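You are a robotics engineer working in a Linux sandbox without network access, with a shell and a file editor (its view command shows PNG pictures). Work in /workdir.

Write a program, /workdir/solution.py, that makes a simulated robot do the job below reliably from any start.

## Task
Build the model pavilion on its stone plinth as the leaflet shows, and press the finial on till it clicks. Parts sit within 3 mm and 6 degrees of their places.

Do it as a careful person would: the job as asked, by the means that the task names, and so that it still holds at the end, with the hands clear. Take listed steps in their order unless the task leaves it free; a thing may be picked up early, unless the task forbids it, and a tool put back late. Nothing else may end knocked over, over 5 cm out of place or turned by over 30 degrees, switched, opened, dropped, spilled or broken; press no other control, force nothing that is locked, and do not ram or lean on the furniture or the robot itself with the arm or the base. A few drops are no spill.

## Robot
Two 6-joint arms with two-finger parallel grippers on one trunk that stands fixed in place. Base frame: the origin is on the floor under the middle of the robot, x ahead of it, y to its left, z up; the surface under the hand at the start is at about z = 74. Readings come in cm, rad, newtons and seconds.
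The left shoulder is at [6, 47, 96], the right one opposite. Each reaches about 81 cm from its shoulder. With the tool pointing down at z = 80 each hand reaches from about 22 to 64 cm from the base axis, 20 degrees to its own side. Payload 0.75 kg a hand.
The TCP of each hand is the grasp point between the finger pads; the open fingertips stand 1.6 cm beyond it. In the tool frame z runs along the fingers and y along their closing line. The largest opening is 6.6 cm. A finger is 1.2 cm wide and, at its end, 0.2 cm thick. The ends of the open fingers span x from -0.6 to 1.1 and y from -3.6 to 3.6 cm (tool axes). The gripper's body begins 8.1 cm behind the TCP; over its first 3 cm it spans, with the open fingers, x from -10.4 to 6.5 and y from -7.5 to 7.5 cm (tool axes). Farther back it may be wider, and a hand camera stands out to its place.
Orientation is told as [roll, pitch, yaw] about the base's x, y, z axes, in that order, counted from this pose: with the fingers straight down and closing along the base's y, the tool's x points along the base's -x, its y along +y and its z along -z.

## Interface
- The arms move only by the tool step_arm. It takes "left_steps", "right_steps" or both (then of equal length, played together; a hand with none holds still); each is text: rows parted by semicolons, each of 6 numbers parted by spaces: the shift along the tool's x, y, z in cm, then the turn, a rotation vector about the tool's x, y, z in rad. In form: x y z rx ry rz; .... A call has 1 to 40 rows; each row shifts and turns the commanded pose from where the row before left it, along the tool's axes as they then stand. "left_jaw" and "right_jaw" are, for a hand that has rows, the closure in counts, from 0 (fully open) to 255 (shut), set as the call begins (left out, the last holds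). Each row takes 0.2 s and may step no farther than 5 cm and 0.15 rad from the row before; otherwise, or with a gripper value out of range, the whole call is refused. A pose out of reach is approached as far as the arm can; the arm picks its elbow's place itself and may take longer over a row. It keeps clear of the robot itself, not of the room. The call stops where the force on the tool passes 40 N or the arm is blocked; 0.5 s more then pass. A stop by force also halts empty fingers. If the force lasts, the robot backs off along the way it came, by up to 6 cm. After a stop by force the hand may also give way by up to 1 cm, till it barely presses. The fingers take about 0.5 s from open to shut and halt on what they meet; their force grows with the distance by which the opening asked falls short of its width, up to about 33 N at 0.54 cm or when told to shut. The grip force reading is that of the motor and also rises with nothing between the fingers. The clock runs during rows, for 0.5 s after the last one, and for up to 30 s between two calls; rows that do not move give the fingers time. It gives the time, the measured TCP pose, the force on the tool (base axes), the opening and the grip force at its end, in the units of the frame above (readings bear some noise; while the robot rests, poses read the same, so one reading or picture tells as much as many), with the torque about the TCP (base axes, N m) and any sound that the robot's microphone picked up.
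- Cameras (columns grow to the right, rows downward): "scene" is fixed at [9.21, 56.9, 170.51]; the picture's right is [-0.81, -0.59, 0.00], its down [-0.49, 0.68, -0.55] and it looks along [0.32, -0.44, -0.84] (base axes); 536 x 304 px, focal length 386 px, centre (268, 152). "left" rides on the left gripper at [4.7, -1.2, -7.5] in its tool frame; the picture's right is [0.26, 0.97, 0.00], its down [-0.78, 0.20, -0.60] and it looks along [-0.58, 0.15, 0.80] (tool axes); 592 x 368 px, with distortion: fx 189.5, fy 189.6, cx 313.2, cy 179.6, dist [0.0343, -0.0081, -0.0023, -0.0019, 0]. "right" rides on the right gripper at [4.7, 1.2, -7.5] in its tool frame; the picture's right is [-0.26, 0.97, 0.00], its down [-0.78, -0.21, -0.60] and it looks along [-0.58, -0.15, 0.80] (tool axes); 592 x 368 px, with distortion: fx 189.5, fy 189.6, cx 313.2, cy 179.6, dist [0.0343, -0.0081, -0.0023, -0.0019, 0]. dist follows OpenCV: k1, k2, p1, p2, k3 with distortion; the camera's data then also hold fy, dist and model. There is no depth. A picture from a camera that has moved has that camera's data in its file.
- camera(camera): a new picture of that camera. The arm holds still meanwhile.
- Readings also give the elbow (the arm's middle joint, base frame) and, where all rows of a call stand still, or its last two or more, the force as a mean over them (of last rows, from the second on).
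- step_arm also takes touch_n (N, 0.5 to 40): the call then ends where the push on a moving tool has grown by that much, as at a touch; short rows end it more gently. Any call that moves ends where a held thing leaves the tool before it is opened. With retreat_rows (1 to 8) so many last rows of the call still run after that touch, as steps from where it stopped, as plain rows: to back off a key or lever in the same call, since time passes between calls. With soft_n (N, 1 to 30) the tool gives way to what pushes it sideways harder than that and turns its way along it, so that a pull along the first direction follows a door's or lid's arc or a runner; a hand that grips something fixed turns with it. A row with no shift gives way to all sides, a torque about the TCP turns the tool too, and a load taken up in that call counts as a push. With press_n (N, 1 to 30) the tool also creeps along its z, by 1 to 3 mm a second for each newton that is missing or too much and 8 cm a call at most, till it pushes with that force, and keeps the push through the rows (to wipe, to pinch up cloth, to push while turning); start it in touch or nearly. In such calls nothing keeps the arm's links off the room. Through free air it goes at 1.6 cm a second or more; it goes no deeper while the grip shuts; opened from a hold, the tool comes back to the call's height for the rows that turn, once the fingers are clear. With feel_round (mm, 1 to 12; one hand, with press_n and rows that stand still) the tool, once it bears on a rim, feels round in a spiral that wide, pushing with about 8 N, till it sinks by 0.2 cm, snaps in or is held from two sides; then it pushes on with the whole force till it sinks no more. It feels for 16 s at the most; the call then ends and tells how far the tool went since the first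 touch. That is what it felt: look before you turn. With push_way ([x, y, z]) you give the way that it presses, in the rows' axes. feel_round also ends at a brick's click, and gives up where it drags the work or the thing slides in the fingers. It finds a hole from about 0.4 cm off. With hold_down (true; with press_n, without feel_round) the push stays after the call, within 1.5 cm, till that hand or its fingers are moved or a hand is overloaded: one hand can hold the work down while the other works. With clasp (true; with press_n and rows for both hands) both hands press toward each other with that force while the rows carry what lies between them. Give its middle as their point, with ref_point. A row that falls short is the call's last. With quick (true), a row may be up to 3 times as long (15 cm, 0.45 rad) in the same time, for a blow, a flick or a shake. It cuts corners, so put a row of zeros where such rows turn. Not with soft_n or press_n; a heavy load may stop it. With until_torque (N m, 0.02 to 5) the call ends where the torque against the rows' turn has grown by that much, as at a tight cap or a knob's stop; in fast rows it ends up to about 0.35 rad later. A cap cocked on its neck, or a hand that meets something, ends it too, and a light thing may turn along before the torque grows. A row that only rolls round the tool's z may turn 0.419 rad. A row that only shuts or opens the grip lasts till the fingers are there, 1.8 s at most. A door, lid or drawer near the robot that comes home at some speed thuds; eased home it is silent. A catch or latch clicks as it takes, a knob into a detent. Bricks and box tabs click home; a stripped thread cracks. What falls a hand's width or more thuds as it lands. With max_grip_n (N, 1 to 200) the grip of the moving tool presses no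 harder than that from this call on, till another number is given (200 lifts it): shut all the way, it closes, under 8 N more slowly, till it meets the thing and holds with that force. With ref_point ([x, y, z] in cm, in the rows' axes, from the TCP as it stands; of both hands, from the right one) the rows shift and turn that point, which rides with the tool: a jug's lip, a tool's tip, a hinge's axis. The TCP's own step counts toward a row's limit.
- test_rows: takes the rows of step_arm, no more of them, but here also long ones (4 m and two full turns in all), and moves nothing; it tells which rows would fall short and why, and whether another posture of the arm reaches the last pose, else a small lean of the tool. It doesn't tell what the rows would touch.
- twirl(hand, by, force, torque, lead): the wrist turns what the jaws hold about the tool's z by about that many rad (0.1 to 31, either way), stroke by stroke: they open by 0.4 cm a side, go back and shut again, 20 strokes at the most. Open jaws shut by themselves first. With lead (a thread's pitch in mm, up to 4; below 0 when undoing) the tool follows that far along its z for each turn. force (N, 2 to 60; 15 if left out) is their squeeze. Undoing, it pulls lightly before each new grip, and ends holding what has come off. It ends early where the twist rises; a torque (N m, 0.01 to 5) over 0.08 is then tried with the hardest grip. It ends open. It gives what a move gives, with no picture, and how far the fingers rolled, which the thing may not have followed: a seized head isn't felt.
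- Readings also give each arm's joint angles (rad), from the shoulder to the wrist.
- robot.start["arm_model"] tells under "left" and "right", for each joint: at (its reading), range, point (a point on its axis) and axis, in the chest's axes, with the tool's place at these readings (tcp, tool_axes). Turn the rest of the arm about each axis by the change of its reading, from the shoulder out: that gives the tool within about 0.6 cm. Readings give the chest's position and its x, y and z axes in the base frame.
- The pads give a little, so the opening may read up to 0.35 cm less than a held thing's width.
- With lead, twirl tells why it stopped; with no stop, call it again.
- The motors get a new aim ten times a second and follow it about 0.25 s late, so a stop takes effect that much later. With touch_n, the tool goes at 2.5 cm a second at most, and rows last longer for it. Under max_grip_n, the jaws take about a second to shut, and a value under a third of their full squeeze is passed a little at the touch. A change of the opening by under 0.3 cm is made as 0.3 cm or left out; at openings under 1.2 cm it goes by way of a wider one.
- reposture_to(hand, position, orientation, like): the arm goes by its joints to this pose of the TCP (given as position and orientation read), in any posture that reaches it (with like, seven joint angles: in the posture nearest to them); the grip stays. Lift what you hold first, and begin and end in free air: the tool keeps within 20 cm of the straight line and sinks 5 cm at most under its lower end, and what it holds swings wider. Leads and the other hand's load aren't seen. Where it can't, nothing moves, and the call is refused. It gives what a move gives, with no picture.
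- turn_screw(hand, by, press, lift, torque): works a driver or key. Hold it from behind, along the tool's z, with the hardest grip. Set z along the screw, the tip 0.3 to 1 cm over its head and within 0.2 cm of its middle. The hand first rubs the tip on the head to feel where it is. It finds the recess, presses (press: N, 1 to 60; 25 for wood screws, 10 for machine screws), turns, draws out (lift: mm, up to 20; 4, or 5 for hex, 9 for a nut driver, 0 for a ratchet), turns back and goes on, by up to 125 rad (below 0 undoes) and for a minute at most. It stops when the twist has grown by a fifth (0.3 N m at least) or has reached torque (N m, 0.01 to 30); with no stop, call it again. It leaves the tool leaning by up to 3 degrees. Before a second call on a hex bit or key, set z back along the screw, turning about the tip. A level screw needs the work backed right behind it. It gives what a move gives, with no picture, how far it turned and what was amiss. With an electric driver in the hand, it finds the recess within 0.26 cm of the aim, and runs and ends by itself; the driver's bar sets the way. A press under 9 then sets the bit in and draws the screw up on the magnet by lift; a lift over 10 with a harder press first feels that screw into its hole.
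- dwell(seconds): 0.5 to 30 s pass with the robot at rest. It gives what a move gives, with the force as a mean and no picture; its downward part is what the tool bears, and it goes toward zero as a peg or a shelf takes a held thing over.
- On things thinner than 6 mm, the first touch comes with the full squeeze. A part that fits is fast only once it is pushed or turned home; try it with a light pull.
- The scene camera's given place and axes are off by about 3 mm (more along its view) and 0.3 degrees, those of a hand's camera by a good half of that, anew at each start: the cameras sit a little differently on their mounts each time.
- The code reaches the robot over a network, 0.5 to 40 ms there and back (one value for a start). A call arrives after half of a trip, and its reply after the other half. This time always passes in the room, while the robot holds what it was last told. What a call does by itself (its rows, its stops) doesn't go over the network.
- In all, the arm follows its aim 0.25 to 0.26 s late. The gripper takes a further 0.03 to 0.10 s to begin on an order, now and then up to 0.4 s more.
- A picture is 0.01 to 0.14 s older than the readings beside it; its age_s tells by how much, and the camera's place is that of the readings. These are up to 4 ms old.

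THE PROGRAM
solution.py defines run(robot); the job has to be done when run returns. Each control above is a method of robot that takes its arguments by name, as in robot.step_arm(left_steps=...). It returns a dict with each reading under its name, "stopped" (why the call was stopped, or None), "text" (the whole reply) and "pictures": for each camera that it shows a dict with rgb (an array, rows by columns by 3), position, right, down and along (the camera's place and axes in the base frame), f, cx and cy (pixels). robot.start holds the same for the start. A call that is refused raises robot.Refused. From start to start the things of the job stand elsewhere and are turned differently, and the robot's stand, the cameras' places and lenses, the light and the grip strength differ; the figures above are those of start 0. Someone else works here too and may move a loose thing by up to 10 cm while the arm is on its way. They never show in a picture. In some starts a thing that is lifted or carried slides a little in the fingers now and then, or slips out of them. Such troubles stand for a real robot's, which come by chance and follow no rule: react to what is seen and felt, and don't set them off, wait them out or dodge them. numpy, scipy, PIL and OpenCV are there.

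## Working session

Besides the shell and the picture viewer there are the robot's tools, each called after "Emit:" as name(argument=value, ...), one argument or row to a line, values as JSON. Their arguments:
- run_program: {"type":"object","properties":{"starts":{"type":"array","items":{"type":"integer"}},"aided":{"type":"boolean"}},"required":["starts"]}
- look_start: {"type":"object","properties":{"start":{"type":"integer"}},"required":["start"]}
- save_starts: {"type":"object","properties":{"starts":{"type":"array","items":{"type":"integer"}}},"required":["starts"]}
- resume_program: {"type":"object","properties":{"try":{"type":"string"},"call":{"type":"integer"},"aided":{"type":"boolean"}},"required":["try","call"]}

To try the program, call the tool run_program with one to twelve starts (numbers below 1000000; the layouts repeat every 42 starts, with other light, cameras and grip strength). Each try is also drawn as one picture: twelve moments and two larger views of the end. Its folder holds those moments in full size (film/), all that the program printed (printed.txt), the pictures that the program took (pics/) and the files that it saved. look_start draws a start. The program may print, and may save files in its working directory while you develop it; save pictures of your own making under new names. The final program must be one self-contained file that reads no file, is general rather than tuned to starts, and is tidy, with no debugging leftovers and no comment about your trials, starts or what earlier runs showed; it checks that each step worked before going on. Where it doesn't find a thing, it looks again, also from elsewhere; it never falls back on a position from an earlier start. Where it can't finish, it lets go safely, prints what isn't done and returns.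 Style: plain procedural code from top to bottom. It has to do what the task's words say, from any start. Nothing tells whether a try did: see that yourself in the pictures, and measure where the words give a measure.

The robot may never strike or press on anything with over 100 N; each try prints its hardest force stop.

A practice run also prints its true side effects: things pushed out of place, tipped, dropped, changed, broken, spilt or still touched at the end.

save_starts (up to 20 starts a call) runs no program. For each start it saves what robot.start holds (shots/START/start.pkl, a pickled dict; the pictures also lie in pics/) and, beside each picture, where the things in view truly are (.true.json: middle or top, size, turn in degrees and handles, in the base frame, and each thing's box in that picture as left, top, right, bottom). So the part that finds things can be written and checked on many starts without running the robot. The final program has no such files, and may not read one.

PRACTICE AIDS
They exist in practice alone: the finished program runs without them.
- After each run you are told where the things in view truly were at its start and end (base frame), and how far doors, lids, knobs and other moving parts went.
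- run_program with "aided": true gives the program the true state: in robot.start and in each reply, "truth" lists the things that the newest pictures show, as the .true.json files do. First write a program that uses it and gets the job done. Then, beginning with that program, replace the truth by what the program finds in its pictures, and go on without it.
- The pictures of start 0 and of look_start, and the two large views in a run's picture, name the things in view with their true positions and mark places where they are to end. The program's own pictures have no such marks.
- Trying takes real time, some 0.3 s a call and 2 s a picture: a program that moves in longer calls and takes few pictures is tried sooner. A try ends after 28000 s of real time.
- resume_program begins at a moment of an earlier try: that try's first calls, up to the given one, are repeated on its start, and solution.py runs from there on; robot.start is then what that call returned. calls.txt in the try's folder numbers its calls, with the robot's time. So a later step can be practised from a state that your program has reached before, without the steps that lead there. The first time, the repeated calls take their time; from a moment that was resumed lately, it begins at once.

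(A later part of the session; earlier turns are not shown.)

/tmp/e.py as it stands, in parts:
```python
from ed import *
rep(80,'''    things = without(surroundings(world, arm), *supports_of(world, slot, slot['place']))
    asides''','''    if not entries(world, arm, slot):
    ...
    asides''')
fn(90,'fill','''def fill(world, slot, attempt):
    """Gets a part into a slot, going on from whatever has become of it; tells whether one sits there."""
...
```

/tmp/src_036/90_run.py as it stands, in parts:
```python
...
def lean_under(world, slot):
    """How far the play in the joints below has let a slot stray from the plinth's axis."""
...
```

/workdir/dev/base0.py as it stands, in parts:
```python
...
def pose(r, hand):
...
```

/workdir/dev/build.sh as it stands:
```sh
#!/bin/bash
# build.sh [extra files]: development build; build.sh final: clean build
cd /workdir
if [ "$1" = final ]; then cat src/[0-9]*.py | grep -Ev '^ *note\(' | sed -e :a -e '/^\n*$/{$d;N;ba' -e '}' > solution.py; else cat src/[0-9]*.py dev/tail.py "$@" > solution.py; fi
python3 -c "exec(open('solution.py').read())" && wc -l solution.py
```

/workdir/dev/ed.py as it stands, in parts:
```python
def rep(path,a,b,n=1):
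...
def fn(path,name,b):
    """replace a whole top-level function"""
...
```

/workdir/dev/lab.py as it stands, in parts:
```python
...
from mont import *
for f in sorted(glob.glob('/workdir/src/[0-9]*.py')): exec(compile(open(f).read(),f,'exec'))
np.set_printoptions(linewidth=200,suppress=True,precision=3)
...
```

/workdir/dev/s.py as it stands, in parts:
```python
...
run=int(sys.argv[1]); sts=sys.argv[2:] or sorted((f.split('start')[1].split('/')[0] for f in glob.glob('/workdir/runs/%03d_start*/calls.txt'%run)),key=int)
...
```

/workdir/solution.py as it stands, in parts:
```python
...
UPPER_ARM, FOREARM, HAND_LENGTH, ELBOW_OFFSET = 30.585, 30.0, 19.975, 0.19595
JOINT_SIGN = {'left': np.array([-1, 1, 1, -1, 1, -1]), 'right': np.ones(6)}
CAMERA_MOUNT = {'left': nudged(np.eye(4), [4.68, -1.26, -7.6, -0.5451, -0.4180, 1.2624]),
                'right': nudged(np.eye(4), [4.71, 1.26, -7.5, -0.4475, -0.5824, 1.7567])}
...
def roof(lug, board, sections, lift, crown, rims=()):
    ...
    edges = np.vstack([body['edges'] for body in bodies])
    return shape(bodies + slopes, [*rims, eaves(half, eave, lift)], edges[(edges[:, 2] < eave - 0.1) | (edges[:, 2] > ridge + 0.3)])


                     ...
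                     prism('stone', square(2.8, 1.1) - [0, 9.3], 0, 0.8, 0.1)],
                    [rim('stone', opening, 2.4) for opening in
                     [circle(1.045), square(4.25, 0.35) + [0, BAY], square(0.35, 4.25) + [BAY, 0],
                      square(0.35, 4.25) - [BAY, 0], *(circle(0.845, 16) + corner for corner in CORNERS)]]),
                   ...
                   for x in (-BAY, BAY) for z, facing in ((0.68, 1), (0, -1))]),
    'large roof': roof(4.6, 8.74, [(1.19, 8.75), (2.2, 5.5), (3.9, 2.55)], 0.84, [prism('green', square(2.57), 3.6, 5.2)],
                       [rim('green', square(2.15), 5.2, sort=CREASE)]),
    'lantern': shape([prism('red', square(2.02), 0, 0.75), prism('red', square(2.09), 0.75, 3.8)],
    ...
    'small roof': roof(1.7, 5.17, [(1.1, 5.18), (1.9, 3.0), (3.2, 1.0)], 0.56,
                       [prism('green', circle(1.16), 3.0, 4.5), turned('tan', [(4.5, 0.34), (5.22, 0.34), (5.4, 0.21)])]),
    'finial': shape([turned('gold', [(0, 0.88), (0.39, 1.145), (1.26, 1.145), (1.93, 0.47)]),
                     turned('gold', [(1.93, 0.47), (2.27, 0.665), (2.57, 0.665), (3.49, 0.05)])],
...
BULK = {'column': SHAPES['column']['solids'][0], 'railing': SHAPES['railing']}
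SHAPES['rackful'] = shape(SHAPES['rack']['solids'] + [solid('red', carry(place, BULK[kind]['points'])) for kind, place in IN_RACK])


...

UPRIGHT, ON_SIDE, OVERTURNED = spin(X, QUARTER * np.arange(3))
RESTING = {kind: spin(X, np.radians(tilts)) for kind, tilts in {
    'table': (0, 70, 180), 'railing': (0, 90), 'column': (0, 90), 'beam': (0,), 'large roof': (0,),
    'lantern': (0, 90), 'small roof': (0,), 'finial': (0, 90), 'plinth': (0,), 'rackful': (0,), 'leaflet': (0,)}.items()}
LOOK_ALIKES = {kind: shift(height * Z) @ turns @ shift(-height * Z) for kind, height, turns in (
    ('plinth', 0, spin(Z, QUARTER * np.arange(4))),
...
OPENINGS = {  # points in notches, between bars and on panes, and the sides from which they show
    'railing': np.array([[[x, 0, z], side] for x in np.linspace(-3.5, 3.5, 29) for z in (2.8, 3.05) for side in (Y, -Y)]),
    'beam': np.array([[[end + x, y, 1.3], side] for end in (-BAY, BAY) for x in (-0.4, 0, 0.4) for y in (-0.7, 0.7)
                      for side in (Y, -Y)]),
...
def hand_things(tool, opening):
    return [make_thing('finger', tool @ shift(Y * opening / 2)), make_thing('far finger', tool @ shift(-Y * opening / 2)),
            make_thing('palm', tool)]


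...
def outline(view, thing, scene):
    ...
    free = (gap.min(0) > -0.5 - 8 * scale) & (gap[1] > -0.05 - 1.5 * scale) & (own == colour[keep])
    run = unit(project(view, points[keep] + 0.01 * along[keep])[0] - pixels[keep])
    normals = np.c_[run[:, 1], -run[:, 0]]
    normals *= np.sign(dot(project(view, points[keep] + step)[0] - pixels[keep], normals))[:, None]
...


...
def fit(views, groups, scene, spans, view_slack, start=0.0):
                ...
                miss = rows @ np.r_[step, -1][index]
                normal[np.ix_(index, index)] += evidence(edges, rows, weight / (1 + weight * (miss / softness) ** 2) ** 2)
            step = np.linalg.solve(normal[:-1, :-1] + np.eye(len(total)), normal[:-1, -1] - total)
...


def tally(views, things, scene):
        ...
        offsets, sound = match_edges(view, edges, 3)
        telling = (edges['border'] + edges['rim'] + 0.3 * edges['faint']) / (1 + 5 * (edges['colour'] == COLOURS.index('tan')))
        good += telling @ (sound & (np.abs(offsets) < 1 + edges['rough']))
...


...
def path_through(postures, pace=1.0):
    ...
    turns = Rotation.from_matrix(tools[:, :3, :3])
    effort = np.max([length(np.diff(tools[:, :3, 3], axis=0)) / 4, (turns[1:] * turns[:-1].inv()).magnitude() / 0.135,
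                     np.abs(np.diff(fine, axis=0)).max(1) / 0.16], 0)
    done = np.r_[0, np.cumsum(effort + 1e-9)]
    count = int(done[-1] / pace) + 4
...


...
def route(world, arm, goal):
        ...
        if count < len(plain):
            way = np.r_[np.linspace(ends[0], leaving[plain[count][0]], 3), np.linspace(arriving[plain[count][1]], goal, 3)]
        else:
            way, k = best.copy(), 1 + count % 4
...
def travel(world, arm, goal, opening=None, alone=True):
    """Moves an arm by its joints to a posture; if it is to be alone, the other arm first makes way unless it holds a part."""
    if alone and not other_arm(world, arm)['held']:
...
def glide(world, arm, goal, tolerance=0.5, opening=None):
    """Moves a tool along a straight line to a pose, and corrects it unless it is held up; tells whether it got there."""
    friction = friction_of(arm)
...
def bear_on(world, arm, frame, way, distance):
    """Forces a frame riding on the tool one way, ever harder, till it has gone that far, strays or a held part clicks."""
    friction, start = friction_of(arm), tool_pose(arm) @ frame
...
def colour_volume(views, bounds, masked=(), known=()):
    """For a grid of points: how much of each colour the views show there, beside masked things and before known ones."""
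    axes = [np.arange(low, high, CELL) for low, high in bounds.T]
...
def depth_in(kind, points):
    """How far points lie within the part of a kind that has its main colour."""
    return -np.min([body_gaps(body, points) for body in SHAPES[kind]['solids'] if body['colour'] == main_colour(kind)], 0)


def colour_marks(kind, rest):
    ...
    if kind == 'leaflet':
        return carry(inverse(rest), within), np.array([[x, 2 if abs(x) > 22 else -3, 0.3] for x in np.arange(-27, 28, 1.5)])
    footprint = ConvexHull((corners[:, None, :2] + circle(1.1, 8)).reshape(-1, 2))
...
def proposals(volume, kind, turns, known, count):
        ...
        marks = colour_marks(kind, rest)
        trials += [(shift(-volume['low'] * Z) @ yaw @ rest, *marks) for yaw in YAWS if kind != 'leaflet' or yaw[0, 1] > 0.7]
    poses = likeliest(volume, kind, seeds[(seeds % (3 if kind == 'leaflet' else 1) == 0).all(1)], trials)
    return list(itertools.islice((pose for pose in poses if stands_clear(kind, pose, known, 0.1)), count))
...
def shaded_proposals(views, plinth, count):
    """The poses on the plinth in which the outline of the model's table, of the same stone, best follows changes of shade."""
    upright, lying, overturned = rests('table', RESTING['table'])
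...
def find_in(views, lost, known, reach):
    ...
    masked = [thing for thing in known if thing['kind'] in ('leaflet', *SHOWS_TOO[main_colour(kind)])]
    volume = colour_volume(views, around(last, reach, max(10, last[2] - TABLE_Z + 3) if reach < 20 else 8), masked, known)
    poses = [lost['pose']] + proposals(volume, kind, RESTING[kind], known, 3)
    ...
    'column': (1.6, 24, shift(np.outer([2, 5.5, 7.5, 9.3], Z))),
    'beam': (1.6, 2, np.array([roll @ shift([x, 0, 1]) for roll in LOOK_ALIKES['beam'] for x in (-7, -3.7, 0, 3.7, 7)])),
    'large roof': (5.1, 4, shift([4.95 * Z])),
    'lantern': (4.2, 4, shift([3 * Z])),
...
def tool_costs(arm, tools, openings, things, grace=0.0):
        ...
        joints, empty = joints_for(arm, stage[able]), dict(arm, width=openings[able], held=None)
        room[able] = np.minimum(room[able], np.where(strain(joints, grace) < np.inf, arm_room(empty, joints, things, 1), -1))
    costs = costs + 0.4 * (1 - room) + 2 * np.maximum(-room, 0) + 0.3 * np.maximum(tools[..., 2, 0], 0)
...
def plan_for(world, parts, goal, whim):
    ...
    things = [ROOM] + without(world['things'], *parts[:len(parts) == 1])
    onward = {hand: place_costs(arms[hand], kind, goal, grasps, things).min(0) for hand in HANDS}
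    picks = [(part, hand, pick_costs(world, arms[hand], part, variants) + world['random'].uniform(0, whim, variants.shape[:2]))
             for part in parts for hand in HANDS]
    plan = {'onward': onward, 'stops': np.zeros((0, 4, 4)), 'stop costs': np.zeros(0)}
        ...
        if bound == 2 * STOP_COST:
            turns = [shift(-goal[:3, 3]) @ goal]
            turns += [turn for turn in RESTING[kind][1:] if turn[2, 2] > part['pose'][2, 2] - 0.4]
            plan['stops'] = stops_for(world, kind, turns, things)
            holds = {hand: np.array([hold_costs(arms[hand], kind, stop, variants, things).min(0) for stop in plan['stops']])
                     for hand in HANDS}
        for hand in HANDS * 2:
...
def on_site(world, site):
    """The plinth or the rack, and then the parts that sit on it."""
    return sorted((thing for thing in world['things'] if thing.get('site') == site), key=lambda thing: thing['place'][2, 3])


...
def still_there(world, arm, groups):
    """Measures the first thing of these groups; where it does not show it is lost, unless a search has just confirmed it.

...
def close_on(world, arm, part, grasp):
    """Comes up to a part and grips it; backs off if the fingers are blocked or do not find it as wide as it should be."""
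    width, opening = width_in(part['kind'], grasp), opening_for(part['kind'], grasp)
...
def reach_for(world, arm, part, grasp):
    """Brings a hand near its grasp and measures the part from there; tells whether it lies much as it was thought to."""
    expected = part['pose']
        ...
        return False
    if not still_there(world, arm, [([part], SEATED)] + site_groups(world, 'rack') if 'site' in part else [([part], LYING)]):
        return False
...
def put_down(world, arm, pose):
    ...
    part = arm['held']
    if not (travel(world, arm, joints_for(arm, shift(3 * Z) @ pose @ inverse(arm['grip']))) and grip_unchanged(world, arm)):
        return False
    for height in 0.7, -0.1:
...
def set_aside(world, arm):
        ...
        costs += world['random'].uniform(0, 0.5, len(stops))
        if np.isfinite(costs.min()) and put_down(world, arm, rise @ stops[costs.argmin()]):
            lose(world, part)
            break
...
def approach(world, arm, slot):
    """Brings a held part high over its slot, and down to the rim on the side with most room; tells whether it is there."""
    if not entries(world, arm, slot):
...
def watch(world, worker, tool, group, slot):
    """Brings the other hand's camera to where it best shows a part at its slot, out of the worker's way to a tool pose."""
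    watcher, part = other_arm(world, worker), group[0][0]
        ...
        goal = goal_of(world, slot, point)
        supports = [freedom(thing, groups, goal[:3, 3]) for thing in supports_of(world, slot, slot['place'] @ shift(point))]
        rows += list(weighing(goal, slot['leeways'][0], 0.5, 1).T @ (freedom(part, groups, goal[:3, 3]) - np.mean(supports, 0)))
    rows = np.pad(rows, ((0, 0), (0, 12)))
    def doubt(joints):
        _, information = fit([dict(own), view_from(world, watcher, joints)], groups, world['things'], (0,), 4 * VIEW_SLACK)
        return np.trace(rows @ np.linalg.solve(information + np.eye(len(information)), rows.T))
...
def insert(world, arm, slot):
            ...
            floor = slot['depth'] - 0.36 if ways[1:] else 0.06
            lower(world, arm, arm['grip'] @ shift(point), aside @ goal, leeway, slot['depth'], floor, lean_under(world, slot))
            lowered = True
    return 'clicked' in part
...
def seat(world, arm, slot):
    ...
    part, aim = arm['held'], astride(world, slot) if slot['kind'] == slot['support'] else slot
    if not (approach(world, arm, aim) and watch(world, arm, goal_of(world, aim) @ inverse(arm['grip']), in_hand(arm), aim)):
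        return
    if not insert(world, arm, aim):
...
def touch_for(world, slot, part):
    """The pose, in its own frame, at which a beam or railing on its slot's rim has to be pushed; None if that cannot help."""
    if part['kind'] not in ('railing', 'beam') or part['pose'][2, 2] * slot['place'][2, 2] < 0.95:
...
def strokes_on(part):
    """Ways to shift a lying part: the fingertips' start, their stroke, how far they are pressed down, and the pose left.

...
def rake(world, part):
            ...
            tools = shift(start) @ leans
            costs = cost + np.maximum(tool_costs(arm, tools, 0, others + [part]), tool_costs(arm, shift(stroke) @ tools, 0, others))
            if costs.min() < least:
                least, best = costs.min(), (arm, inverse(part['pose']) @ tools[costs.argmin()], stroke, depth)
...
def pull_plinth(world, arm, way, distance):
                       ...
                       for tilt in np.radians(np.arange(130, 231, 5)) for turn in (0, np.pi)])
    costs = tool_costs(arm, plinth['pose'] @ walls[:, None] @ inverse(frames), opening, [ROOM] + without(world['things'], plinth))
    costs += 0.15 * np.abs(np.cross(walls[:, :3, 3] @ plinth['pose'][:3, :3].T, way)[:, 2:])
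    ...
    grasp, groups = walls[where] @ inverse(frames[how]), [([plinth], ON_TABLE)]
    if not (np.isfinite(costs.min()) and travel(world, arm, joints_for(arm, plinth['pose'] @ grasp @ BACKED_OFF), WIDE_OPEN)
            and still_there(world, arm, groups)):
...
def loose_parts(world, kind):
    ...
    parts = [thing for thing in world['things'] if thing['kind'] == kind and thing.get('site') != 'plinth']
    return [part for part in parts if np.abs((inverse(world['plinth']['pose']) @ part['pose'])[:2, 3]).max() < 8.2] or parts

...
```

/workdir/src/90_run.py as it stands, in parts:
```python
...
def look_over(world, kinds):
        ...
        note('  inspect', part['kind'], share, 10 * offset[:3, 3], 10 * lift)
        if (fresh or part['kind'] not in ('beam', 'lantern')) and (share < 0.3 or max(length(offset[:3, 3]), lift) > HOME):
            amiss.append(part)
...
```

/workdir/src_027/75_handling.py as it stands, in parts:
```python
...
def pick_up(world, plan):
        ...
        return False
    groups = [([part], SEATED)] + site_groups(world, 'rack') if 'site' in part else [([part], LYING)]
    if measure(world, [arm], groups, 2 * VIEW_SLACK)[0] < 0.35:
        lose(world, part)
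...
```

```bash
cd /workdir/dev; cat ed.py; python3 - <<'EOF'
import sys; sys.path.insert(0,'.')
s=open('/tmp/e.py').read()
s=s[s.index("fn(90,'fill'"):].replace("fn(90,'fill'","fn(85,'fill'")
p='/workdir/src/90_run.py'; t=open(p).read().rstrip('\n')+'\n\n\n'; open(p,'w').write(t)
exec('from ed import *\n'+s)
EOF
./build.sh final; cp ../solution.py /tmp/before_wrap.py
cat > /tmp/wrap.py <<'EOF'
import glob
pairs=[
("eaves(half, eave, lift)], edges[(","eaves(half, eave, lift)],\n                 edges[("),
("(3.9, 2.55)], 0.84, [prism('green', square(2.57), 3.6, 5.2)],\n                       [rim(","(3.9, 2.55)], 0.84,\n                       [prism('green', square(2.57), 3.6, 5.2)], [rim("),
("3.0, 4.5), turned('tan'","3.0, 4.5),\n                        turned('tan'"),
("shape(SHAPES['rack']['solids'] + [solid(","shape(SHAPES['rack']['solids']\n                          + [solid("),
("""'beam': (0,), 'large roof': (0,),
    'lantern': (0, 90), 'small roof': (0,), 'finial': (0, 90), 'plinth'""","""'beam': (0,), 'large roof': (0,),
    'lantern': (0, 90), 'small roof': (0,), 'finial': (0, 90),
    'plinth'"""),
("for z in (2.8, 3.05) for side in (Y, -Y)]),","for z in (2.8, 3.05)\n                         for side in (Y, -Y)]),"),
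("opening / 2)), make_thing('far finger', tool @ shift(-Y * opening / 2)),\n            make_thing('palm'","opening / 2)),\n            make_thing('far finger', tool @ shift(-Y * opening / 2)), make_thing('palm'"),
("                normal[np.ix_(index, index)] += evidence(edges, rows, weight / (1 + weight * (miss / softness) ** 2) ** 2)","                softened = weight / (1 + weight * (miss / softness) ** 2) ** 2\n                normal[np.ix_(index, index)] += evidence(edges, rows, softened)"),
("        telling = (edges['border'] + edges['rim'] + 0.3 * edges['faint']) / (1 + 5 * (edges['colour'] == COLOURS.index('tan')))","        tan = edges['colour'] == COLOURS.index('tan')\n        telling = (edges['border'] + edges['rim'] + 0.3 * edges['faint']) / (1 + 5 * tan)"),
("plain[count][0]], 3), np.linspace(","plain[count][0]], 3),\n                        np.linspace("),
("Moves an arm by its joints to a posture; if it is to be alone, the other arm first makes way unless it holds a part.","Moves an arm by its joints to a posture; if it is to be alone, the other arm, if empty, first makes way."),
("Moves a tool along a straight line to a pose, and corrects it unless it is held up; tells whether it got there.","Moves a tool straight to a pose, and corrects it unless it is held up; tells whether it got there."),
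("Forces a frame riding on the tool one way, ever harder, till it has gone that far, strays or a held part clicks.","Forces a frame on the tool one way, ever harder, till it has gone that far, strays or a held part clicks."),
("For a grid of points: how much of each colour the views show there, beside masked things and before known ones.","How much of each colour the views show at a grid of points, beside masked things and before known ones."),
("    return -np.min([body_gaps(body, points) for body in SHAPES[kind]['solids'] if","    return -np.min([body_gaps(body, points) for body in SHAPES[kind]['solids']\n                    if"),
("        return carry(inverse(rest), within), np.array([[x, 2 if abs(x) > 22 else -3, 0.3] for x in np.arange(-27, 28, 1.5)])","        in_front = np.array([[x, 2 if abs(x) > 22 else -3, 0.3] for x in np.arange(-27, 28, 1.5)])\n        return carry(inverse(rest), within), in_front"),
("@ yaw @ rest, *marks) for yaw","@ yaw @ rest, *marks)\n                   for yaw"),
("The poses on the plinth in which the outline of the model's table, of the same stone, best follows changes of shade.","The poses on the plinth in which the model's table, of the same stone, best follows changes of shade."),
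("    volume = colour_volume(views, around(last, reach, max(10, last[2] - TABLE_Z + 3) if reach < 20 else 8), masked, known)","    height = max(10, last[2] - TABLE_Z + 3) if reach < 20 else 8\n    volume = colour_volume(views, around(last, reach, height), masked, known)"),
("for roll in LOOK_ALIKES['beam'] for x in","for roll in LOOK_ALIKES['beam']\n                               for x in"),
("        room[able] = np.minimum(room[able], np.where(strain(joints, grace) < np.inf, arm_room(","        reached = strain(joints, grace) < np.inf\n        room[able] = np.minimum(room[able], np.where(reached, arm_room("),
("part, variants) + world['random']","part, variants)\n              + world['random']"),
("things).min(0) for stop in plan['stops']])\n                     for hand in HANDS}","things).min(0)\n                                     for stop in plan['stops']]) for hand in HANDS}"),
("== site), key=lambda","== site),\n                  key=lambda"),
("Measures the first thing of these groups; where it does not show it is lost, unless a search has just confirmed it.","Measures the first thing of these groups; if it does not show it is lost, unless a search just confirmed it."),
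("Comes up to a part and grips it; backs off if the fingers are blocked or do not find it as wide as it should be.","Comes up to a part and grips it; backs off if the fingers are blocked or do not feel its proper width."),
("Brings a hand near its grasp and measures the part from there; tells whether it lies much as it was thought to.","Brings a hand near its grasp and measures the part from there; tells whether it lies much as expected."),
("    if not still_there(world, arm, [([part], SEATED)] + site_groups(world, 'rack') if 'site' in part else [([part], LYING)]):","    groups = [([part], SEATED)] + site_groups(world, 'rack') if 'site' in part else [([part], LYING)]\n    if not still_there(world, arm, groups):"),
("@ inverse(arm['grip']))) and grip_unchanged(world, arm)):","@ inverse(arm['grip'])))\n            and grip_unchanged(world, arm)):"),
("Brings a held part high over its slot, and down to the rim on the side with most room; tells whether it is there.","Brings a held part high over its slot, and down to the rim where there is most room; tells if it is there."),
("Brings the other hand's camera to where it best shows a part at its slot, out of the worker's way to a tool pose.","Brings the other hand's camera to where it best shows a part at its slot, clear of the worker's tool pose."),
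("goal[:3, 3]) for thing in supports_of(world, slot, slot['place'] @","goal[:3, 3])\n                    for thing in supports_of(world, slot, slot['place'] @"),
("        rows += list(weighing(goal, slot['leeways'][0], 0.5, 1).T @ (freedom(part, groups, goal[:3, 3]) - np.mean(supports, 0)))","        relative = freedom(part, groups, goal[:3, 3]) - np.mean(supports, 0)\n        rows += list(weighing(goal, slot['leeways'][0], 0.5, 1).T @ relative)"),
("        _, information = fit([dict(own), view_from(world, watcher, joints)], groups,","        views = [dict(own), view_from(world, watcher, joints)]\n        _, information = fit(views, groups,"),
("floor, lean_under(world, slot))","floor,\n                  lean_under(world, slot))"),
("approach(world, arm, aim) and watch(","approach(world, arm, aim)\n            and watch("),
("The pose, in its own frame, at which a beam or railing on its slot's rim has to be pushed; None if that cannot help.","Where, in its own frame, a beam or railing on its slot's rim has to be pushed; None if that cannot help."),
("Ways to shift a lying part: the fingertips' start, their stroke, how far they are pressed down, and the pose left.","Ways to shift a lying part: the fingertips' start and stroke, how far they press down, and the pose left."),
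("others + [part]), tool_costs(","others + [part]),\n                                      tool_costs("),
("opening, [ROOM] + without(world['things'], plinth))","opening,\n                       [ROOM] + without(world['things'], plinth))"),
("np.isfinite(costs.min()) and travel(world, arm, joints_for(arm, plinth","np.isfinite(costs.min())\n            and travel(world, arm, joints_for(arm, plinth"),
("    return [part for part in parts if np.abs((inverse(world['plinth']['pose']) @","    to_plinth = inverse(world['plinth']['pose'])\n    return [part for part in parts if np.abs((to_plinth @"),
("        if (fresh or part['kind'] not in ('beam', 'lantern')) and (share","        showing = fresh or part['kind'] not in ('beam', 'lantern')\n        if showing and (share"),
]
F={f:open(f).read() for f in glob.glob('/workdir/src/[0-9]*.py')}
for a,b in pairs:
    hit=[f for f in F if a in F[f]]
    assert len(hit)==1 and F[hit[0]].count(a)==1,(a,hit)
    F[hit[0]]=F[hit[0]].replace(a,b)
for f,s in F.items(): open(f,'w').write(s)
EOF
python3 /tmp/wrap.py; ./build.sh final; awk 'length>120' ../solution.py
python3 - <<'EOF'
import ast,difflib,re,builtins
def flat(p):
    t=ast.parse(open(p).read())
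    for n in ast.walk(t):
        if isinstance(n,ast.FunctionDef) and ast.get_docstring(n): n.body=n.body[1:]
    return ast.unparse(t).splitlines()
d=[l.strip() for l in difflib.unified_diff(flat('/tmp/before_wrap.py'),flat('/workdir/solution.py'),n=0) if l[0]=='+']
print(len(d)); print('\n'.join(re.sub(' +',' ',x)[:60] for x in d))
src=open('/workdir/solution.py').read(); t=ast.parse(src)
loads={n.id for n in ast.walk(t) if isinstance(n,ast.Name) and isinstance(n.ctx,ast.Load)}
top={n.name for n in t.body if isinstance(n,ast.FunctionDef)}|{m.id for n in t.body if isinstance(n,ast.Assign) for g in n.targets for m in ast.walk(g) if isinstance(m,ast.Name)}|{(a.asname or a.name) for n in t.body if isinstance(n,(ast.Import,ast.ImportFrom)) for a in n.names}
print('unused top',top-loads)
for f in t.body:
    if isinstance(f,ast.FunctionDef):
        L={n.id for n in ast.walk(f) if isinstance(n,ast.Name) and isinstance(n.ctx,ast.Load)}
        S={n.id for n in ast.walk(f) if isinstance(n,ast.Name) and isinstance(n.ctx,ast.Store)}|{n.arg for n in ast.walk(f) if isinstance(n,ast.arg)}|{n.name for n in ast.walk(f) if isinstance(n,(ast.FunctionDef,ast.ExceptHandler)) and n is not f and n.name}
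        if S-L-{'_'}: print('unused',f.name,S-L)
        if L-S-top-set(dir(builtins)): print('undefined',f.name,L-S-top-set(dir(builtins)))
        if S&top: print('shadow',f.name,S&top)
EOF
```

```text
def rep(path,a,b,n=1):
    path='/workdir/src/'+[f for f in __import__('os').listdir('/workdir/src') if f.startswith(str(path))][0]
    s=open(path).read(); assert s.count(a)==n,(path,s.count(a),a[:60]); open(path,'w').write(s.replace(a,b))
def fn(path,name,b):
    """replace a whole top-level function"""
    import re
    path='/workdir/src/'+[f for f in __import__('os').listdir('/workdir/src') if f.startswith(str(path))][0]
    s=open(path).read(); m=re.search(r'^def %s\(.*?\n\n\n'%name,s,re.S|re.M); assert m,name
    open(path,'w').write(s[:m.start()]+(b.strip('\n')+'\n\n\n' if b.strip() else '')+s[m.end():])
2333 solution.py
2361 solution.py
21
+++
+ softened = weight / (1 + weight * (miss / softness) ** 2) 
+ normal[np.ix_(index, index)] += evidence(edges, rows, soft
+ tan = edges['colour'] == COLOURS.index('tan')
+ telling = (edges['border'] + edges['rim'] + 0.3 * edges['f
+ in_front = np.array([[x, 2 if abs(x) > 22 else -3, 0.3] fo
+ return (carry(inverse(rest), within), in_front)
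+ height = max(10, last[2] - TABLE_Z + 3) if reach < 20 else
+ volume = colour_volume(views, around(last, reach, height),
+ reached = strain(joints, grace) < np.inf
+ room[able] = np.minimum(room[able], np.where(reached, arm_
+ groups = [([part], SEATED)] + site_groups(world, 'rack') i
+ if not still_there(world, arm, groups):
+ relative = freedom(part, groups, goal[:3, 3]) - np.mean(su
+ rows += list(weighing(goal, slot['leeways'][0], 0.5, 1).T 
+ views = [dict(own), view_from(world, watcher, joints)]
+ _, information = fit(views, groups, world['things'], (0,),
+ to_plinth = inverse(world['plinth']['pose'])
+ return [part for part in parts if np.abs((to_plinth @ part
+ showing = fresh or part['kind'] not in ('beam', 'lantern')
+ if showing and (share < 0.3 or max(length(offset[:3, 3]), 
unused top {'ON_SIDE', 'JOINT_SIGN'}
shadow outline {'run'}
undefined lose {'Slipped'}
shadow path_through {'effort'}
unused shaded_proposals {'score'}
undefined fill {'Slipped'}
undefined withdraw {'Slipped'}
undefined run {'Slipped'}
```

```bash
cd /workdir/dev; cat > /tmp/e.py <<'EOF'
from ed import *
rep(10,"JOINT_SIGN = {'left': np.array([-1, 1, 1, -1, 1, -1]), 'right': np.ones(6)}\n","")
rep(30,"UPRIGHT, ON_SIDE, OVERTURNED = spin(X, QUARTER * np.arange(3))","UPRIGHT, OVERTURNED = spin(X, [0, np.pi])")
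rep(40,"    run = unit(project","    tangent = unit(project")
rep(40,"np.c_[run[:, 1], -run[:, 0]]","np.c_[tangent[:, 1], -tangent[:, 0]]")
rep(50,"""    effort = np.max([length(np.diff(tools[:, :3, 3], axis=0)) / 4, (turns[1:] * turns[:-1].inv()).magnitude() / 0.135,
                     np.abs""","""    rows = np.max([length(np.diff(tools[:, :3, 3], axis=0)) / 4, (turns[1:] * turns[:-1].inv()).magnitude() / 0.135,
                   np.abs""")
rep(50,"np.cumsum(effort + 1e-9)","np.cumsum(rows + 1e-9)")
EOF
python3 -c "import sys; sys.path.insert(0,'.'); exec(open('/tmp/e.py').read())"; grep -l "JOINT_SIGN\|ON_SIDE" dry.py lab.py s.py show.py; (timeout 500 python3 dry.py 5 2>&1 | tail -3) & (timeout 500 python3 dry.py 7 2>&1 | tail -3); wait; ./build.sh final; cp -r ../src /tmp/src_048; cp ../solution.py /tmp/solution_048.py; head -12 ../solution.py; tail -16 ../solution.py
```

```text
5  ta1:pavi. ra41:pavssi.n ra103:pavssi. ra149:pavssi. co194:pavi. co236:pavi. co279:pavi. co322:pavi. be390:pavi. be431:pavi. be471:pavvsi.n be535:pavvsi.n la620:pavi. la679:pavi. sm741:pavi. fi799:pavi. 867 [0. 0.] 70s
7 [inf [58.8 -3.7 74. ] [0.9, 0.1]](0.7 3 40)vu(0.6 8 5)vu(0.6 3 40)vu ta74:pavi. ra112:pavssi. ra159:phavssi.Npavssi. ra266:phavssi.n co346:pavi. co393:pavi. co434:pavi. co477:phavi. be562:phavi. be620:phavi. be680:pavvsi.n be744:phavvsi.n la852:pavi. la913:pavi. sm976:pavi. fi1037:pavi. 1101 [-3.271 -0.277] 83s
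2360 solution.py
"""Builds the model pavilion on its plinth with two arms and their hand cameras.

Each arm is first calibrated against the plinth. Every part is then found by its colour and shape,
measured by fitting its edges in the pictures, gripped so that its place can be reached (by way of
the other hand if need be), measured again over its place, lowered in and checked. A part that has
been moved or dropped is sought again, and each storey is looked over before the next is begun.
Lengths are in cm, angles in rad, and poses are 4 x 4 matrices in the base frame.
"""
import contextlib
import functools
import itertools
import re
        with contextlib.suppress(Slipped):
            park(world, arm)


def run(robot):
    world = make_world(robot)
    try:
        if any(survey(world, offset) for offset in (0, 0.15, -0.12)):
            left = [each['kind'] for each in build(world)]
            print('Not done. Not seen in place: ' + ', '.join(left) if left else 'The pavilion is built.')
        else:
            print('Not done: the plinth, the leaflet or the rack was not found, so nothing has been built.')
    except (robot.Refused, Slipped, ValueError, IndexError) as error:
        seated, wanted = len(on_site(world, 'plinth')[1:]), sum(map(len, STEPS))
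        print(f'Not done: the work broke off ({error!r}) with {seated} of {wanted} parts in place.')
    withdraw(world)
```

Emit:
run_program(
  starts=[40,41,1000,2001,3002,4003,5004,6005,7007,8008,9009,10011],
)

```text
start 40: the program ran to its end; ended at 1837 s after 1117 calls; force stops 0; side effects: none; picture: runs/048_start40/film.png
truly, at the start (base frame, cm): 
truly, at the end (base frame, cm): stone plinth middle [45.7, 3.3, 75.2], turned -12.0 degrees; pavilion column middle [50.2, -2.2, 80.7], turned 154.0 degrees; pavilion column middle [41.7, 10.9, 80.7], turned -88.0 degrees; pavilion column middle [39.4, 0.1, 80.7], turned 138.0 degrees; pavilion railing middle [40.5, 5.5, 77.7], turned 78.0 degrees; pavilion railing middle [47.1, 9.8, 77.7], turned 168.0 degrees; pavilion railing middle [51.3, 3.3, 77.7], turned 78.0 degrees; model table middle [45.9, 4.4, 77.5], turned -91.0 degrees; pavilion beam middle [44.8, -1.1, 85.9], turned 168.0 degrees; pavilion beam middle [47.0, 9.7, 85.9], turned -12.0 degrees; pavilion beam middle [51.3, 3.2, 85.9], turned -102.0 degrees; large pavilion roof middle [45.9, 4.4, 88.5], turned -12.0 degrees; pavilion lantern middle [45.9, 4.4, 92.1], turned 78.0 degrees; small pavilion roof middle [46.0, 4.5, 96.1], turned 168.0 degrees; roof finial middle [46.0, 4.5, 99.7], turned -100.0 degrees; parts holder middle [25.9, 30.5, 74.9], turned -83.0 degrees
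The pavilion is built.

start 41: the program ran to its end; ended at 1733 s after 1066 calls; force stops 0; side effects: none; picture: runs/048_start41/film.png
truly, at the start (base frame, cm): stone plinth middle [31.2, -6.4, 75.2], turned -120.0 degrees; pavilion column middle [32.1, 35.5, 80.2], turned -87.0 degrees; pavilion column middle [32.4, 29.9, 80.2], turned -87.0 degrees; pavilion column middle [26.6, 35.2, 80.2], turned -87.0 degrees; pavilion column middle [26.8, 29.7, 80.2], turned -87.0 degrees; pavilion railing middle [29.9, 24.6, 77.1], turned 3.0 degrees; pavilion railing middle [30.1, 20.1, 77.1], turned 3.0 degrees; pavilion railing middle [30.3, 15.6, 77.1], turned 3.0 degrees; model table middle [49.1, -15.4, 75.9], turned 23.0 degrees; pavilion beam middle [50.2, 9.2, 74.7], turned -105.0 degrees; pavilion beam middle [41.0, 33.4, 74.7], turned 91.0 degrees; pavilion beam middle [47.4, 29.0, 74.7], turned -88.0 degrees; pavilion beam middle [63.5, 21.3, 74.7], turned -90.0 degrees; large pavilion roof middle [44.7, -29.4, 76.6], turned -94.0 degrees; pavilion lantern middle [40.7, -44.3, 75.9], turned -167.0 degrees; small pavilion roof middle [26.3, -33.9, 76.7], turned -147.0 degrees
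truly, at the end (base frame, cm): stone plinth middle [31.2, -6.4, 75.2], turned -120.0 degrees; pavilion column middle [34.2, -14.5, 80.7], turned 166.0 degrees; pavilion column middle [30.1, 0.5, 80.7], turned -164.0 degrees; pavilion column middle [24.7, -9.1, 80.7], turned 135.0 degrees; pavilion railing middle [29.5, -11.8, 77.7], turned 151.0 degrees; pavilion railing middle [36.9, -9.7, 77.7], turned -120.0 degrees; pavilion railing middle [34.8, -2.2, 77.7], turned 151.0 degrees; model table middle [32.2, -6.9, 77.5], turned 3.0 degrees; pavilion beam middle [34.9, -2.2, 85.9], turned 151.0 degrees; pavilion beam middle [29.4, -11.8, 85.9], turned 151.0 degrees; large pavilion roof middle [32.3, -7.0, 88.5], turned -119.0 degrees; pavilion lantern middle [32.3, -7.0, 92.1], turned -119.0 degrees; small pavilion roof middle [32.3, -7.0, 96.1], turned 61.0 degrees; roof finial middle [32.3, -7.0, 99.7], turned 152.0 degrees; parts holder middle [29.8, 25.5, 74.9], turned -87.0 degrees
The pavilion is built.

start 1000: the program ran to its end; ended at 1970 s after 1276 calls; force stops 0; side effects: none; picture: runs/048_start1000/film.png
truly, at the start (base frame, cm): 
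truly, at the end (base frame, cm): stone plinth middle [46.8, -7.0, 75.2], turned 90.0 degrees; pavilion column middle [51.3, -1.5, 80.7], turned -14.0 degrees; pavilion column middle [51.3, -12.5, 80.7], turned -134.0 degrees; pavilion column middle [40.3, -1.5, 80.7], turned 149.0 degrees; pavilion railing middle [45.7, -12.5, 77.7], turned 0.0 degrees; pavilion railing middle [40.2, -7.0, 77.7], turned -90.0 degrees; pavilion railing middle [45.7, -1.5, 77.7], turned 0.0 degrees; model table middle [45.8, -7.0, 77.5], turned -17.0 degrees; large pavilion roof middle [45.8, -7.0, 88.4], turned -91.0 degrees; pavilion lantern middle [45.8, -7.0, 92.1], turned 179.0 degrees; small pavilion roof middle [45.9, -7.0, 96.1], turned -91.0 degrees; roof finial middle [45.9, -7.0, 99.7], turned 179.0 degrees
The pavilion is built.

start 2001: the program ran to its end; ended at 1814 s after 1093 calls; force stops 0; side effects: none; picture: runs/048_start2001/film.png
truly, at the start (base frame, cm): 
truly, at the end (base frame, cm): stone plinth middle [34.1, -8.3, 75.2], turned 118.0 degrees; pavilion column middle [35.4, -1.4, 80.7], turned 42.0 degrees; pavilion column middle [40.6, -11.1, 80.7], turned 15.0 degrees; pavilion column middle [30.9, -16.3, 80.7], turned -46.0 degrees; pavilion column middle [25.7, -6.6, 80.7], turned 134.0 degrees; pavilion railing middle [28.3, -11.5, 77.7], turned 118.0 degrees; pavilion railing middle [35.7, -13.7, 77.7], turned 28.0 degrees; model table middle [33.2, -8.9, 77.5], turned -14.0 degrees; pavilion beam middle [30.5, -4.0, 85.9], turned 28.0 degrees; large pavilion roof middle [33.1, -8.9, 88.5], turned -61.0 degrees; pavilion lantern middle [33.2, -8.8, 92.1], turned 119.0 degrees; small pavilion roof middle [33.1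, -8.8, 96.1], turned 119.0 degrees; roof finial middle [33.1, -8.8, 99.7], turned -69.0 degrees
The pavilion is built.

start 3002: the program ran to its end; ended at 1848 s after 1144 calls; force stops 0; side effects: none; picture: runs/048_start3002/film.png
truly, at the start (base frame, cm): 
truly, at the end (base frame, cm): stone plinth middle [48.2, -6.6, 75.2], turned 87.0 degrees; pavilion column middle [52.3, -12.3, 80.7], turned -153.0 degrees; pavilion column middle [41.3, -11.7, 80.7], turned -140.0 degrees; pavilion column middle [42.0, -0.6, 80.7], turned 131.0 degrees; pavilion column middle [52.9, -1.3, 80.7], turned -138.0 degrees; pavilion railing middle [46.7, -12.0, 77.7], turned 176.0 degrees; pavilion railing middle [41.6, -6.1, 77.7], turned -93.0 degrees; pavilion railing middle [47.4, -1.0, 77.7], turned -3.0 degrees; model table middle [47.1, -6.5, 77.5], turned 154.0 degrees; large pavilion roof middle [47.2, -6.5, 88.5], turned 87.0 degrees; pavilion lantern middle [47.2, -6.5, 92.2], turned 176.0 degrees; small pavilion roof middle [47.2, -6.6, 96.1], turned 176.0 degrees; roof finial middle [47.2, -6.6, 99.7], turned 175.0 degrees
The pavilion is built.

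start 4003: the program ran to its end; ended at 5170 s after 2448 calls; force stops 1, the hardest at 109 N; side effects: none; picture: runs/048_start4003/film.png
truly, at the start (base frame, cm): stone plinth middle [53.7, 1.4, 75.2], turned -80.0 degrees; pavilion column middle [49.0, 34.4, 80.2], turned -118.0 degrees; pavilion column middle [46.4, 29.4, 80.2], turned -118.0 degrees; pavilion column middle [44.0, 37.0, 80.2], turned -118.0 degrees; pavilion column middle [41.5, 32.0, 80.2], turned -118.0 degrees; pavilion railing middle [41.5, 26.1, 77.1], turned -28.0 degrees; pavilion railing middle [39.5, 22.1, 77.1], turned -28.0 degrees; pavilion railing middle [37.4, 18.1, 77.1], turned -28.0 degrees; model table middle [38.1, -10.1, 75.9], turned -76.0 degrees; pavilion beam middle [27.6, 10.4, 74.7], turned -91.0 degrees; pavilion beam middle [42.5, 47.5, 74.7], turned 35.0 degrees; pavilion beam middle [58.1, 30.9, 74.7], turned -85.0 degrees; pavilion beam middle [65.2, 31.0, 74.7], turned -116.0 degrees; large pavilion roof middle [55.7, -24.1, 76.6], turned 106.0 degrees; pavilion lantern middle [39.1, 8.0, 75.9], turned 98.0 degrees; small pavilion roof middle [36.7, -29.2, 76.7], turned 16.0 degrees
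truly, at the end (base frame, cm): stone plinth middle [62.8, -0.3, 75.2], turned -15.0 degrees; pavilion column middle [50.4, -10.2, 75.8], turned 154.0 degrees; pavilion column middle [66.9, -6.0, 80.7], turned -142.0 degrees; pavilion column middle [59.6, 7.6, 80.8], turned -116.0 degrees; pavilion column middle [70.8, 5.2, 81.3], turned -138.0 degrees; pavilion railing middle [73.2, -1.9, 75.7], turned 83.0 degrees; pavilion railing middle [64.6, 6.0, 77.7], turned 165.0 degrees; model table middle [67.4, 2.3, 77.9], turned -30.0 degrees; pavilion beam middle [64.3, 4.3, 84.6], turned -39.0 degrees; pavilion beam middle [56.1, -10.0, 74.8], turned 158.0 degrees; pavilion beam middle [59.3, -11.6, 76.4], turned 40.0 degrees; pavilion beam middle [48.2, -3.2, 74.8], turned -107.0 degrees; large pavilion roof middle [50.3, 2.8, 79.4], turned -130.0 degrees; pavilion lantern middle [33.1, 10.9, 75.9], turned 32.0 degrees; small pavilion roof middle [36.7, -29.2, 76.7], turned 16.0 degrees; roof finial middle [51.0, -40.9, 75.1], turned -47.0 degrees
Not done. Not seen in place: column, column, column, column, railing, railing, railing, table, large roof, lantern, small roof, finial

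start 5004: the program ran to its end; ended at 1820 s after 1199 calls; force stops 0; side effects: none; picture: runs/048_start5004/film.png
truly, at the start (base frame, cm): 
truly, at the end (base frame, cm): stone plinth middle [34.2, 5.7, 75.2], turned -132.0 degrees; pavilion column middle [42.8, 5.3, 80.7], turned -69.0 degrees; pavilion column middle [35.3, -2.9, 80.7], turned 137.0 degrees; pavilion column middle [34.6, 12.7, 80.7], turned 168.0 degrees; pavilion column middle [27.2, 4.5, 80.7], turned 152.0 degrees; pavilion railing middle [38.6, 9.1, 77.7], turned -42.0 degrees; pavilion railing middle [31.2, 0.9, 77.7], turned -42.0 degrees; pavilion railing middle [39.1, 1.3, 77.7], turned 48.0 degrees; model table middle [35.0, 5.0, 77.5], turned -79.0 degrees; large pavilion roof middle [35.1, 4.9, 88.5], turned -132.0 degrees; pavilion lantern middle [35.1, 4.9, 92.2], turned -42.0 degrees; small pavilion roof middle [35.1, 4.9, 96.1], turned -132.0 degrees; roof finial middle [35.1, 4.9, 99.7], turned -67.0 degrees; parts holder middle [29.6, 32.4, 74.9], turned -95.0 degrees
The pavilion is built.

start 6005: the program ran to its end; ended at 1832 s after 1213 calls; force stops 0; side effects: none; picture: runs/048_start6005/film.png
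truly, at the start (base frame, cm): stone plinth middle [31.2, -6.4, 75.2], turned -120.0 degrees; pavilion column middle [32.1, 35.5, 80.2], turned -87.0 degrees; pavilion column middle [32.4, 29.9, 80.2], turned -87.0 degrees; pavilion column middle [26.6, 35.2, 80.2], turned -87.0 degrees; pavilion column middle [26.8, 29.7, 80.2], turned -87.0 degrees; pavilion railing middle [29.9, 24.6, 77.1], turned 3.0 degrees; pavilion railing middle [30.1, 20.1, 77.1], turned 3.0 degrees; pavilion railing middle [30.3, 15.6, 77.1], turned 3.0 degrees; model table middle [49.1, -15.4, 75.9], turned 23.0 degrees; pavilion beam middle [50.2, 9.2, 74.7], turned -105.0 degrees; pavilion beam middle [41.0, 33.4, 74.7], turned 91.0 degrees; pavilion beam middle [47.4, 29.0, 74.7], turned -88.0 degrees; pavilion beam middle [63.5, 21.3, 74.7], turned -90.0 degrees; large pavilion roof middle [44.7, -29.4, 76.6], turned -94.0 degrees; pavilion lantern middle [40.7, -44.3, 75.9], turned -167.0 degrees; small pavilion roof middle [26.3, -33.9, 76.7], turned -147.0 degrees
truly, at the end (base frame, cm): stone plinth middle [31.2, -6.4, 75.2], turned -120.0 degrees; pavilion column middle [30.1, 0.6, 80.7], turned -164.0 degrees; pavilion column middle [24.7, -9.0, 80.7], turned 164.0 degrees; pavilion railing middle [29.5, -11.8, 77.7], turned 150.0 degrees; model table middle [32.1, -7.0, 77.5], turned 1.0 degrees; pavilion beam middle [29.5, -11.7, 85.9], turned 151.0 degrees; large pavilion roof middle [32.2, -7.0, 88.5], turned -119.0 degrees; pavilion lantern middle [32.2, -7.0, 92.2], turned 61.0 degrees; small pavilion roof middle [32.2, -7.0, 96.1], turned 61.0 degrees; roof finial middle [32.2, -7.0, 99.7], turned 160.0 degrees; parts holder middle [29.9, 25.6, 74.9], turned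 -87.0 degrees
The pavilion is built.

start 7007: the program ran to its end; ended at 1728 s after 1088 calls; force stops 0; side effects: none; picture: runs/048_start7007/film.png
truly, at the start (base frame, cm): 
truly, at the end (base frame, cm): stone plinth middle [48.6, -6.8, 75.2], turned -79.0 degrees; pavilion column middle [54.0, -0.1, 80.7], turned -48.0 degrees; pavilion column middle [43.2, -2.2, 80.7], turned 41.0 degrees; pavilion column middle [45.3, -13.0, 80.7], turned -154.0 degrees; pavilion column middle [56.1, -10.9, 80.7], turned -172.0 degrees; pavilion railing middle [55.0, -5.6, 77.7], turned 101.0 degrees; pavilion railing middle [50.6, -12.0, 77.7], turned 11.0 degrees; pavilion railing middle [48.5, -1.2, 77.7], turned 11.0 degrees; model table middle [49.7, -6.6, 77.5], turned 108.0 degrees; large pavilion roof middle [49.6, -6.6, 88.5], turned 101.0 degrees; pavilion lantern middle [49.7, -6.5, 92.2], turned 11.0 degrees; small pavilion roof middle [49.7, -6.5, 96.1], turned 11.0 degrees; roof finial middle [49.7, -6.5, 99.7], turned 174.0 degrees
The pavilion is built.

start 8008: the program ran to its end; ended at 1935 s after 1252 calls; force stops 0; side effects: none; picture: runs/048_start8008/film.png
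truly, at the start (base frame, cm): 
truly, at the end (base frame, cm): stone plinth middle [43.4, 2.8, 75.2], turned -41.0 degrees; pavilion column middle [51.9, 4.2, 80.7], turned 142.0 degrees; pavilion column middle [36.4, 3.1, 80.7], turned -117.0 degrees; pavilion column middle [43.6, 11.4, 80.7], turned 16.0 degrees; pavilion railing middle [48.3, 0.0, 77.7], turned 49.0 degrees; pavilion railing middle [40.0, 7.2, 77.7], turned 49.0 degrees; pavilion railing middle [47.8, 7.8, 77.7], turned -41.0 degrees; model table middle [44.1, 3.6, 77.5], turned -156.0 degrees; pavilion beam middle [47.7, 7.8, 85.9], turned -40.0 degrees; pavilion beam middle [40.6, -0.5, 85.9], turned 139.0 degrees; large pavilion roof middle [44.2, 3.7, 88.4], turned -130.0 degrees; pavilion lantern middle [44.2, 3.6, 92.1], turned -40.0 degrees; small pavilion roof middle [44.2, 3.6, 96.1], turned 50.0 degrees; roof finial middle [44.2, 3.6, 99.7], turned -178.0 degrees; parts holder middle [32.3, 35.9, 74.9], turned -101.0 degrees
The pavilion is built.

start 9009: the program ran to its end; ended at 1792 s after 1212 calls; force stops 0; side effects: none; picture: runs/048_start9009/film.png
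truly, at the start (base frame, cm): 
truly, at the end (base frame, cm): stone plinth middle [47.4, -10.5, 75.2], turned -155.0 degrees; pavilion column middle [50.6, -4.2, 80.7], turned -42.0 degrees; pavilion column middle [45.2, -18.9, 80.7], turned -35.0 degrees; pavilion column middle [40.6, -8.9, 80.7], turned 161.0 degrees; pavilion column middle [55.2, -14.2, 80.7], turned -155.0 degrees; pavilion railing middle [52.9, -9.3, 77.7], turned 115.0 degrees; pavilion railing middle [43.0, -13.9, 77.7], turned 115.0 degrees; pavilion railing middle [50.2, -16.5, 77.7], turned 25.0 degrees; model table middle [47.9, -11.6, 77.5], turned -176.0 degrees; large pavilion roof middle [48.0, -11.6, 88.5], turned -154.0 degrees; pavilion lantern middle [48.0, -11.5, 92.1], turned 116.0 degrees; small pavilion roof middle [48.1, -11.5, 96.1], turned 25.0 degrees; roof finial middle [48.1, -11.5, 99.7], turned -79.0 degrees
The pavilion is built.

start 10011: the program ran to its end; ended at 1720 s after 1138 calls; force stops 0; side effects: none; picture: runs/048_start10011/film.png
truly, at the start (base frame, cm): 
truly, at the end (base frame, cm): stone plinth middle [33.8, -12.4, 75.2], turned 13.0 degrees; pavilion column middle [27.0, -7.2, 80.7], turned -62.0 degrees; pavilion column middle [29.5, -18.0, 80.7], turned 11.0 degrees; pavilion column middle [37.7, -4.7, 80.7], turned 162.0 degrees; pavilion railing middle [28.3, -12.6, 77.7], turned 103.0 degrees; pavilion railing middle [32.3, -6.0, 77.7], turned 13.0 degrees; pavilion railing middle [39.0, -10.1, 77.7], turned 103.0 degrees; model table middle [33.6, -11.4, 77.5], turned 102.0 degrees; large pavilion roof middle [33.7, -11.3, 88.5], turned -77.0 degrees; pavilion lantern middle [33.7, -11.3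, 92.1], turned -167.0 degrees; small pavilion roof middle [33.6, -11.2, 96.1], turned -76.0 degrees; roof finial middle [33.6, -11.2, 99.7], turned 166.0 degrees
The pavilion is built.
```

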